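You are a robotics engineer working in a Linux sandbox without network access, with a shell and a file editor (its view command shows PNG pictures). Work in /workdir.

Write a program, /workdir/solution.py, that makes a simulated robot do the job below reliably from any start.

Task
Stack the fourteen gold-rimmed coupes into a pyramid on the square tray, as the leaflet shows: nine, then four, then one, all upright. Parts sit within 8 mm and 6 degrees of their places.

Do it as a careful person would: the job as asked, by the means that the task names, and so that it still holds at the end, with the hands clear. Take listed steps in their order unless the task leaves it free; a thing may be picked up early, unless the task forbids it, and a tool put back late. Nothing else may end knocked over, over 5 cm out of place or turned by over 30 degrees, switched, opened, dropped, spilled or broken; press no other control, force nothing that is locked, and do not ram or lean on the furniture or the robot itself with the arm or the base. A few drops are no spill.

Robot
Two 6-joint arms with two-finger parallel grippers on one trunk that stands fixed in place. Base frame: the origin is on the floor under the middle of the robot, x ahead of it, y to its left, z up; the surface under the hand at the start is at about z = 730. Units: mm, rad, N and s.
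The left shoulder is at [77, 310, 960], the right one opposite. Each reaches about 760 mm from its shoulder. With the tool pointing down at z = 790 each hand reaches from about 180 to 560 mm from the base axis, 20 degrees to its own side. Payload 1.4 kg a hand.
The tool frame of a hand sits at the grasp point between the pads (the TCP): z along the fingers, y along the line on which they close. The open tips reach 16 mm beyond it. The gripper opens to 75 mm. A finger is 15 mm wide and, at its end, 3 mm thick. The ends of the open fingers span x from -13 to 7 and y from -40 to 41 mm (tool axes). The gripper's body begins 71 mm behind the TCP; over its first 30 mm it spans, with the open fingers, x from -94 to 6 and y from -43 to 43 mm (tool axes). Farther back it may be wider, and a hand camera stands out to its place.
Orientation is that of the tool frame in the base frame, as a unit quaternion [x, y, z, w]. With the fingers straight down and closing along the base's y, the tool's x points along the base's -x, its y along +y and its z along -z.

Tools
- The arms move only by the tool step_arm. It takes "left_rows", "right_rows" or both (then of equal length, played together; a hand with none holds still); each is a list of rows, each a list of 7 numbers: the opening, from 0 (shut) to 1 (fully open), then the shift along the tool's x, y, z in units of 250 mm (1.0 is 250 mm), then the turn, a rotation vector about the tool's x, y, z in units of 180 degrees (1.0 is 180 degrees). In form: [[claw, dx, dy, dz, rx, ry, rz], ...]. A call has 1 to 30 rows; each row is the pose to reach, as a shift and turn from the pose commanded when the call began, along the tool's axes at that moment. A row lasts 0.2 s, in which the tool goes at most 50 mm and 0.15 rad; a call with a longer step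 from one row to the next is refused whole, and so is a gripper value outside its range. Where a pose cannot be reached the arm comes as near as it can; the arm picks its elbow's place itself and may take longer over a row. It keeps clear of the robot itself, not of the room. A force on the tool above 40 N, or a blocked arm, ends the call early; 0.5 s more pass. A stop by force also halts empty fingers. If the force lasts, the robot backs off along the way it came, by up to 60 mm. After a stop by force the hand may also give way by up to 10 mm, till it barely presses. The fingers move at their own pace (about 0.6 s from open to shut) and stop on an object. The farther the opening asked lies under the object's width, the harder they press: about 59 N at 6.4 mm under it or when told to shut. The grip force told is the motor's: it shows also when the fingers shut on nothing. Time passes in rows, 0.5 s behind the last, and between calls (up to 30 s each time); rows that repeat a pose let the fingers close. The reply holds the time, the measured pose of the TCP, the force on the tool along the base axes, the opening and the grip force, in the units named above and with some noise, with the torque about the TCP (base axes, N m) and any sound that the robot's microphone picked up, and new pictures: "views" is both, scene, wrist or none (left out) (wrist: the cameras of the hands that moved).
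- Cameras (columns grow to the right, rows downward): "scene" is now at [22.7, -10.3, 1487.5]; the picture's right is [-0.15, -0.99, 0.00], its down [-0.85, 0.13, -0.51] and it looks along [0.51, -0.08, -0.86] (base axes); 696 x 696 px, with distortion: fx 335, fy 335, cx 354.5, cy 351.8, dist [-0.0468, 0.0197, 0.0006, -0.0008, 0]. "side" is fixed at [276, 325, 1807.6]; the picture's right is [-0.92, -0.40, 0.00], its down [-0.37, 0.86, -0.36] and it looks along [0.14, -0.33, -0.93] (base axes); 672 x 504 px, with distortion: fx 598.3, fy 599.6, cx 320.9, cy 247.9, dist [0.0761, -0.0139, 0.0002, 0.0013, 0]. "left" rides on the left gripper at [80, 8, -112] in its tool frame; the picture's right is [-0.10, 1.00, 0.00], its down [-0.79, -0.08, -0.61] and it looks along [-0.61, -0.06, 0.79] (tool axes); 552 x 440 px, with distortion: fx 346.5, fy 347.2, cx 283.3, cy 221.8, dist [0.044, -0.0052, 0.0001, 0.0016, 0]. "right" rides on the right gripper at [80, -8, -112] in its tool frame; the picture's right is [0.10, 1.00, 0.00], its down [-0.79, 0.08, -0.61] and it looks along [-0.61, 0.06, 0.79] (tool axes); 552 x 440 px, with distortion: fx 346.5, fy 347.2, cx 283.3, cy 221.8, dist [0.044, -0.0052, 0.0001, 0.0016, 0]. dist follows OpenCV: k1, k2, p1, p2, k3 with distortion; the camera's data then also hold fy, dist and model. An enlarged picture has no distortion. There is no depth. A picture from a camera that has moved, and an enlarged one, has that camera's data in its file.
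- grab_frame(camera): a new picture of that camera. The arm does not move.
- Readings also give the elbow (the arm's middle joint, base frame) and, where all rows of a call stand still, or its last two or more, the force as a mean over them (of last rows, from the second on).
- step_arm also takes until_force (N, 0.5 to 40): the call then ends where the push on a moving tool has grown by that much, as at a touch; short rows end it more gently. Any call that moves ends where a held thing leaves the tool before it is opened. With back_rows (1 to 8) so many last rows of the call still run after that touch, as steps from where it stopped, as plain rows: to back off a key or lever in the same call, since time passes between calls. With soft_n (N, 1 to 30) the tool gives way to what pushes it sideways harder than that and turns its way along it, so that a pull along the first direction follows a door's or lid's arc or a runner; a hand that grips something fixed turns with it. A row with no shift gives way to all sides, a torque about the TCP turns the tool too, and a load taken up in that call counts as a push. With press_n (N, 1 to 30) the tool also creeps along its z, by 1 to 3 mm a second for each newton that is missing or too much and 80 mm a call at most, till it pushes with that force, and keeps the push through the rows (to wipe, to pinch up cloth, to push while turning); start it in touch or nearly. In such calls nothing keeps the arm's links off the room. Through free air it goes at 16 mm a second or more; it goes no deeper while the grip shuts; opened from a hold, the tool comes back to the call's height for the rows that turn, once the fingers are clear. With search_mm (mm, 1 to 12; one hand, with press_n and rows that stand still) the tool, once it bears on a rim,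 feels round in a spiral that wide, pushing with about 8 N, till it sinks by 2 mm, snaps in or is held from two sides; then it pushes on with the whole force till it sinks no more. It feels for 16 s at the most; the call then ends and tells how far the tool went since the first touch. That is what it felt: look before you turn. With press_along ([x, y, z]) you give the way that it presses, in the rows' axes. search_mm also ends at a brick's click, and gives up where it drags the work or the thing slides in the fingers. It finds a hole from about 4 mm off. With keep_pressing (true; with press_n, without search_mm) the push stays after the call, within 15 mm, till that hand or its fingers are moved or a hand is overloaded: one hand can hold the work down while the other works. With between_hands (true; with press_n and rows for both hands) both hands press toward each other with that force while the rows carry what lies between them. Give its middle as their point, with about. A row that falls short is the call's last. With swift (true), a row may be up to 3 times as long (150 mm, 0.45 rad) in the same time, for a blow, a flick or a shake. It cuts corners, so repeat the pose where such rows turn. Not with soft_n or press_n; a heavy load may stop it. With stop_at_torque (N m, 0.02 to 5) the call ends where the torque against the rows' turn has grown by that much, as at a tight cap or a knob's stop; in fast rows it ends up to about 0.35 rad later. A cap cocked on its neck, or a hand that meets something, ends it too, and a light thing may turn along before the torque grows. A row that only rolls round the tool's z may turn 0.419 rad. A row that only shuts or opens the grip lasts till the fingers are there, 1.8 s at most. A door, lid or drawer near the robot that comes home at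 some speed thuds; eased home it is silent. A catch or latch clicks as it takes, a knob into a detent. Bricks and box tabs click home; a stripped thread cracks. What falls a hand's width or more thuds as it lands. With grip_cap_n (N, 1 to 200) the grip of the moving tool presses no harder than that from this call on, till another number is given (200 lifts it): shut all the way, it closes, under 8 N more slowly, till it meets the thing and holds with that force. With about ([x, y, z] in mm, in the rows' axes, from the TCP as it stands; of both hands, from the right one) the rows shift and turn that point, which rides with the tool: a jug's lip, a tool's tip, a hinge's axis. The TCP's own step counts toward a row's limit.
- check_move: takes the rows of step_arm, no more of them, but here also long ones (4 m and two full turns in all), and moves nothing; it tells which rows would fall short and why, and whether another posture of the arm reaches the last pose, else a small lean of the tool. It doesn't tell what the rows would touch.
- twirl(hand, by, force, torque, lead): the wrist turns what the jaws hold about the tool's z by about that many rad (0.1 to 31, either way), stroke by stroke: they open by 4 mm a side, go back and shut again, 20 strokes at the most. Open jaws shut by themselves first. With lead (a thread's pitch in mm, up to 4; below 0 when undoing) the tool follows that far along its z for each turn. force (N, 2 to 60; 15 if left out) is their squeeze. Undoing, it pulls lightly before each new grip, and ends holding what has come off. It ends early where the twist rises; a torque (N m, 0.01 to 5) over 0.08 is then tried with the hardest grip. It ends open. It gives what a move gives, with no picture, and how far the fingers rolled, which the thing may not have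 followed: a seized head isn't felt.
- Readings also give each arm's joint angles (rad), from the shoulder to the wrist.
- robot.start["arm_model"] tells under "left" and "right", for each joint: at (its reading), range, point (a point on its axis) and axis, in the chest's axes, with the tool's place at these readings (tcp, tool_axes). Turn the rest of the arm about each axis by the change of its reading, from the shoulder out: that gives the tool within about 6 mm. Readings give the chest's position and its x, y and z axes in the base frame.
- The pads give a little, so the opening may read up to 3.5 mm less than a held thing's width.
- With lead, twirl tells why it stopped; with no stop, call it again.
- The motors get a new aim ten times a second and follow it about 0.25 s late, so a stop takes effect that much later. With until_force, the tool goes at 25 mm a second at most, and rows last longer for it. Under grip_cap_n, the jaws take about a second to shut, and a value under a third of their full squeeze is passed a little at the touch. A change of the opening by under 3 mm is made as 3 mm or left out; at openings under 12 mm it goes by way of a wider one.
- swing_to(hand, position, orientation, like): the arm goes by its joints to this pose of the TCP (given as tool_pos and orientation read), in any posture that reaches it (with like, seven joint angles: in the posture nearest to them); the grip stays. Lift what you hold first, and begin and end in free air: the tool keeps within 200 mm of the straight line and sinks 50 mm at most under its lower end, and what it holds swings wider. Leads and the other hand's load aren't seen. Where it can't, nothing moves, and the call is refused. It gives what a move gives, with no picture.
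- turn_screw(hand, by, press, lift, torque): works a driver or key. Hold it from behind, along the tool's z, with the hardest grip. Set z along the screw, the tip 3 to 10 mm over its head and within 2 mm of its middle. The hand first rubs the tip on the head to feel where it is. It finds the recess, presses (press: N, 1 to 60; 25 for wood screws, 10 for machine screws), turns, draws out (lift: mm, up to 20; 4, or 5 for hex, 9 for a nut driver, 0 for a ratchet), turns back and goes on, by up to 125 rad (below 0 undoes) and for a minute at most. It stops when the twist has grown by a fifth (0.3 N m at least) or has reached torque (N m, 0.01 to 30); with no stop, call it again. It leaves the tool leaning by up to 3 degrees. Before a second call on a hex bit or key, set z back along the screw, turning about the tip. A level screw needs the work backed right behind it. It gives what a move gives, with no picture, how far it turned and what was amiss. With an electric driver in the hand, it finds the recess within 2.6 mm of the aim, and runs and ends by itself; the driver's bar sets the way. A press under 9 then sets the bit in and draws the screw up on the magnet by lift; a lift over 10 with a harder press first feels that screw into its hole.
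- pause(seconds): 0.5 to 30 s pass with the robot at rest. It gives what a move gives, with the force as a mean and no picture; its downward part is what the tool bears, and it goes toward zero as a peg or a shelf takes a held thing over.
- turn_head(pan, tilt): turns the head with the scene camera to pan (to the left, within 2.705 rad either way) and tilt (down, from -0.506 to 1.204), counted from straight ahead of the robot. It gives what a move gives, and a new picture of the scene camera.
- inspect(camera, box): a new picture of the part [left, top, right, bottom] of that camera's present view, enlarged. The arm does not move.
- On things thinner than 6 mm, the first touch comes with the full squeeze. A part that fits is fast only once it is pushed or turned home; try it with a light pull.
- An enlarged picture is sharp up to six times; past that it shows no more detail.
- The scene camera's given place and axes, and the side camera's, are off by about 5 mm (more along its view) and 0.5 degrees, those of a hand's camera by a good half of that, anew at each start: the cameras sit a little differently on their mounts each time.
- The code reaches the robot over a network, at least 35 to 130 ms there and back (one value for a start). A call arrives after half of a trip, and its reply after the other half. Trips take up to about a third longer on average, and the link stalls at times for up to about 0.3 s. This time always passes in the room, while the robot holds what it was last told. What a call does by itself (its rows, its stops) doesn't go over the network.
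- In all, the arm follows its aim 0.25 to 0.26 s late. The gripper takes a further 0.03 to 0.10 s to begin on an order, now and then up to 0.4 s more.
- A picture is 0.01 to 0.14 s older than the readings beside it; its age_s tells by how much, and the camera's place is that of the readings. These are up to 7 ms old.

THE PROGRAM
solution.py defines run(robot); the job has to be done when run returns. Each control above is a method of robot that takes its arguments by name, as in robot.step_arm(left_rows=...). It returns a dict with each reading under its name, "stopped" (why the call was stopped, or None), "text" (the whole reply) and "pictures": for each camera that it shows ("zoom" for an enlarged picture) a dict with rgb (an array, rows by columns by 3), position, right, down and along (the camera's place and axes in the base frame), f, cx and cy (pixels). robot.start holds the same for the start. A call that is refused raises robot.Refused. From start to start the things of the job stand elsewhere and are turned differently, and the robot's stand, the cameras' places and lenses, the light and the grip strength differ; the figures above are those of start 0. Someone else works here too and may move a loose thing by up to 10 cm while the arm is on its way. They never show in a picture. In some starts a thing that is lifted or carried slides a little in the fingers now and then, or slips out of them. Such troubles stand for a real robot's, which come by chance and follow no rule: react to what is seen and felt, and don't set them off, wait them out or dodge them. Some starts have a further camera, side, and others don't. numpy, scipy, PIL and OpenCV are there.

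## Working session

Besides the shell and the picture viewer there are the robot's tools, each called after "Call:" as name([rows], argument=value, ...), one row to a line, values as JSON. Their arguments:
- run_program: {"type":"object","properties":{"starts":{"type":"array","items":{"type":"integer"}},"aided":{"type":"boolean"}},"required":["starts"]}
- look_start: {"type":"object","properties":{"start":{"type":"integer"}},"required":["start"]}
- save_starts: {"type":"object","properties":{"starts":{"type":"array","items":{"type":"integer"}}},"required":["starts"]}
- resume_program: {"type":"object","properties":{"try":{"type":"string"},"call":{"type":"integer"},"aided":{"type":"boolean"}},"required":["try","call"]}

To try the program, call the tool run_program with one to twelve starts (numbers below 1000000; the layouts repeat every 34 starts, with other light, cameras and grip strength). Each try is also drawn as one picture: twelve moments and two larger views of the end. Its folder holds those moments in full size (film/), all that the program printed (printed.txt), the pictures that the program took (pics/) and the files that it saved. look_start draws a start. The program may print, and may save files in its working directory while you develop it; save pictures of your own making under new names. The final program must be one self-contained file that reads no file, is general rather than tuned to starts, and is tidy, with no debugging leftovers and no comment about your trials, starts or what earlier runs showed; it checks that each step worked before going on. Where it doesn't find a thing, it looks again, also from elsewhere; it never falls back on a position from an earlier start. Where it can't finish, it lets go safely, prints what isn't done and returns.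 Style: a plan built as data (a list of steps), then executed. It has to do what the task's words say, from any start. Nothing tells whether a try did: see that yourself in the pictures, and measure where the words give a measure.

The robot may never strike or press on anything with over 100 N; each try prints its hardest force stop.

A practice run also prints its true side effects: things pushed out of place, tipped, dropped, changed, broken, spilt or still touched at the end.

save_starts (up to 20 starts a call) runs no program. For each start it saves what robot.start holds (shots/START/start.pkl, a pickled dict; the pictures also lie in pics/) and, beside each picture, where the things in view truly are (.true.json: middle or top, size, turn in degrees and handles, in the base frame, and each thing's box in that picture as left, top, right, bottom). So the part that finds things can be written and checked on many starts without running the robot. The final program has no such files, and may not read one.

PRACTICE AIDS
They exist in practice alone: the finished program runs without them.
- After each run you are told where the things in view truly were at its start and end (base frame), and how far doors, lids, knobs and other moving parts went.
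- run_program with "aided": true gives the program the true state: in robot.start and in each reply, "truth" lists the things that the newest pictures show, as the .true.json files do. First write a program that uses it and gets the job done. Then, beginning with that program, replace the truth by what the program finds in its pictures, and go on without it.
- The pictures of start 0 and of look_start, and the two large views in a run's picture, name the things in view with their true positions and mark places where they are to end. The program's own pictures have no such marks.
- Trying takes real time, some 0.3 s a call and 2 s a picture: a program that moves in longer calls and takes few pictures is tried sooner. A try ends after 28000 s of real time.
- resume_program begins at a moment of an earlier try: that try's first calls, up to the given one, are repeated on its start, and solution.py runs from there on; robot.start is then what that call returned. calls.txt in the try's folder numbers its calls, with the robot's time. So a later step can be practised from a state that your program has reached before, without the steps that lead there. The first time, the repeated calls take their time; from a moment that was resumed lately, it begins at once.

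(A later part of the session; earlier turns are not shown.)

View /workdir/dev/ends_040.png

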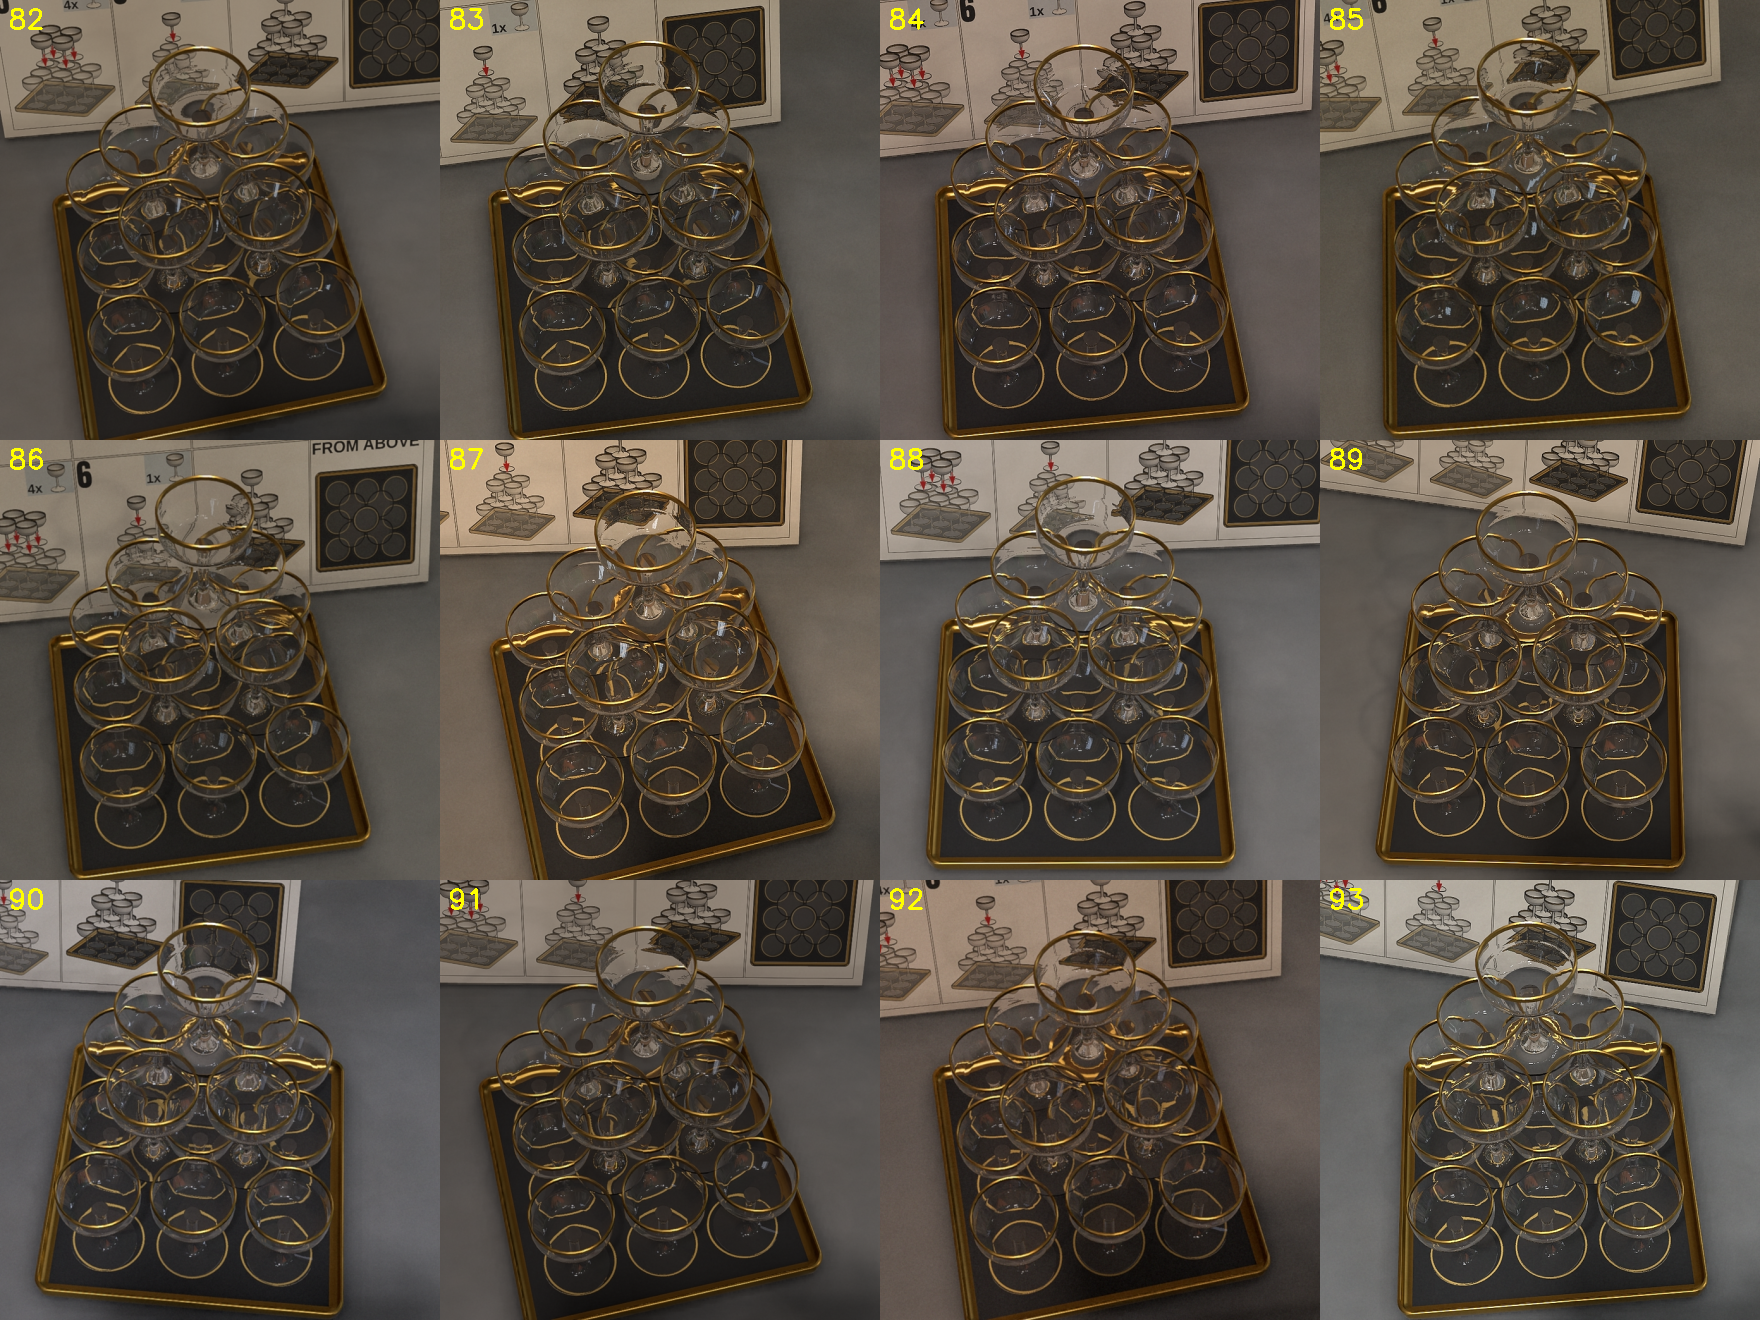

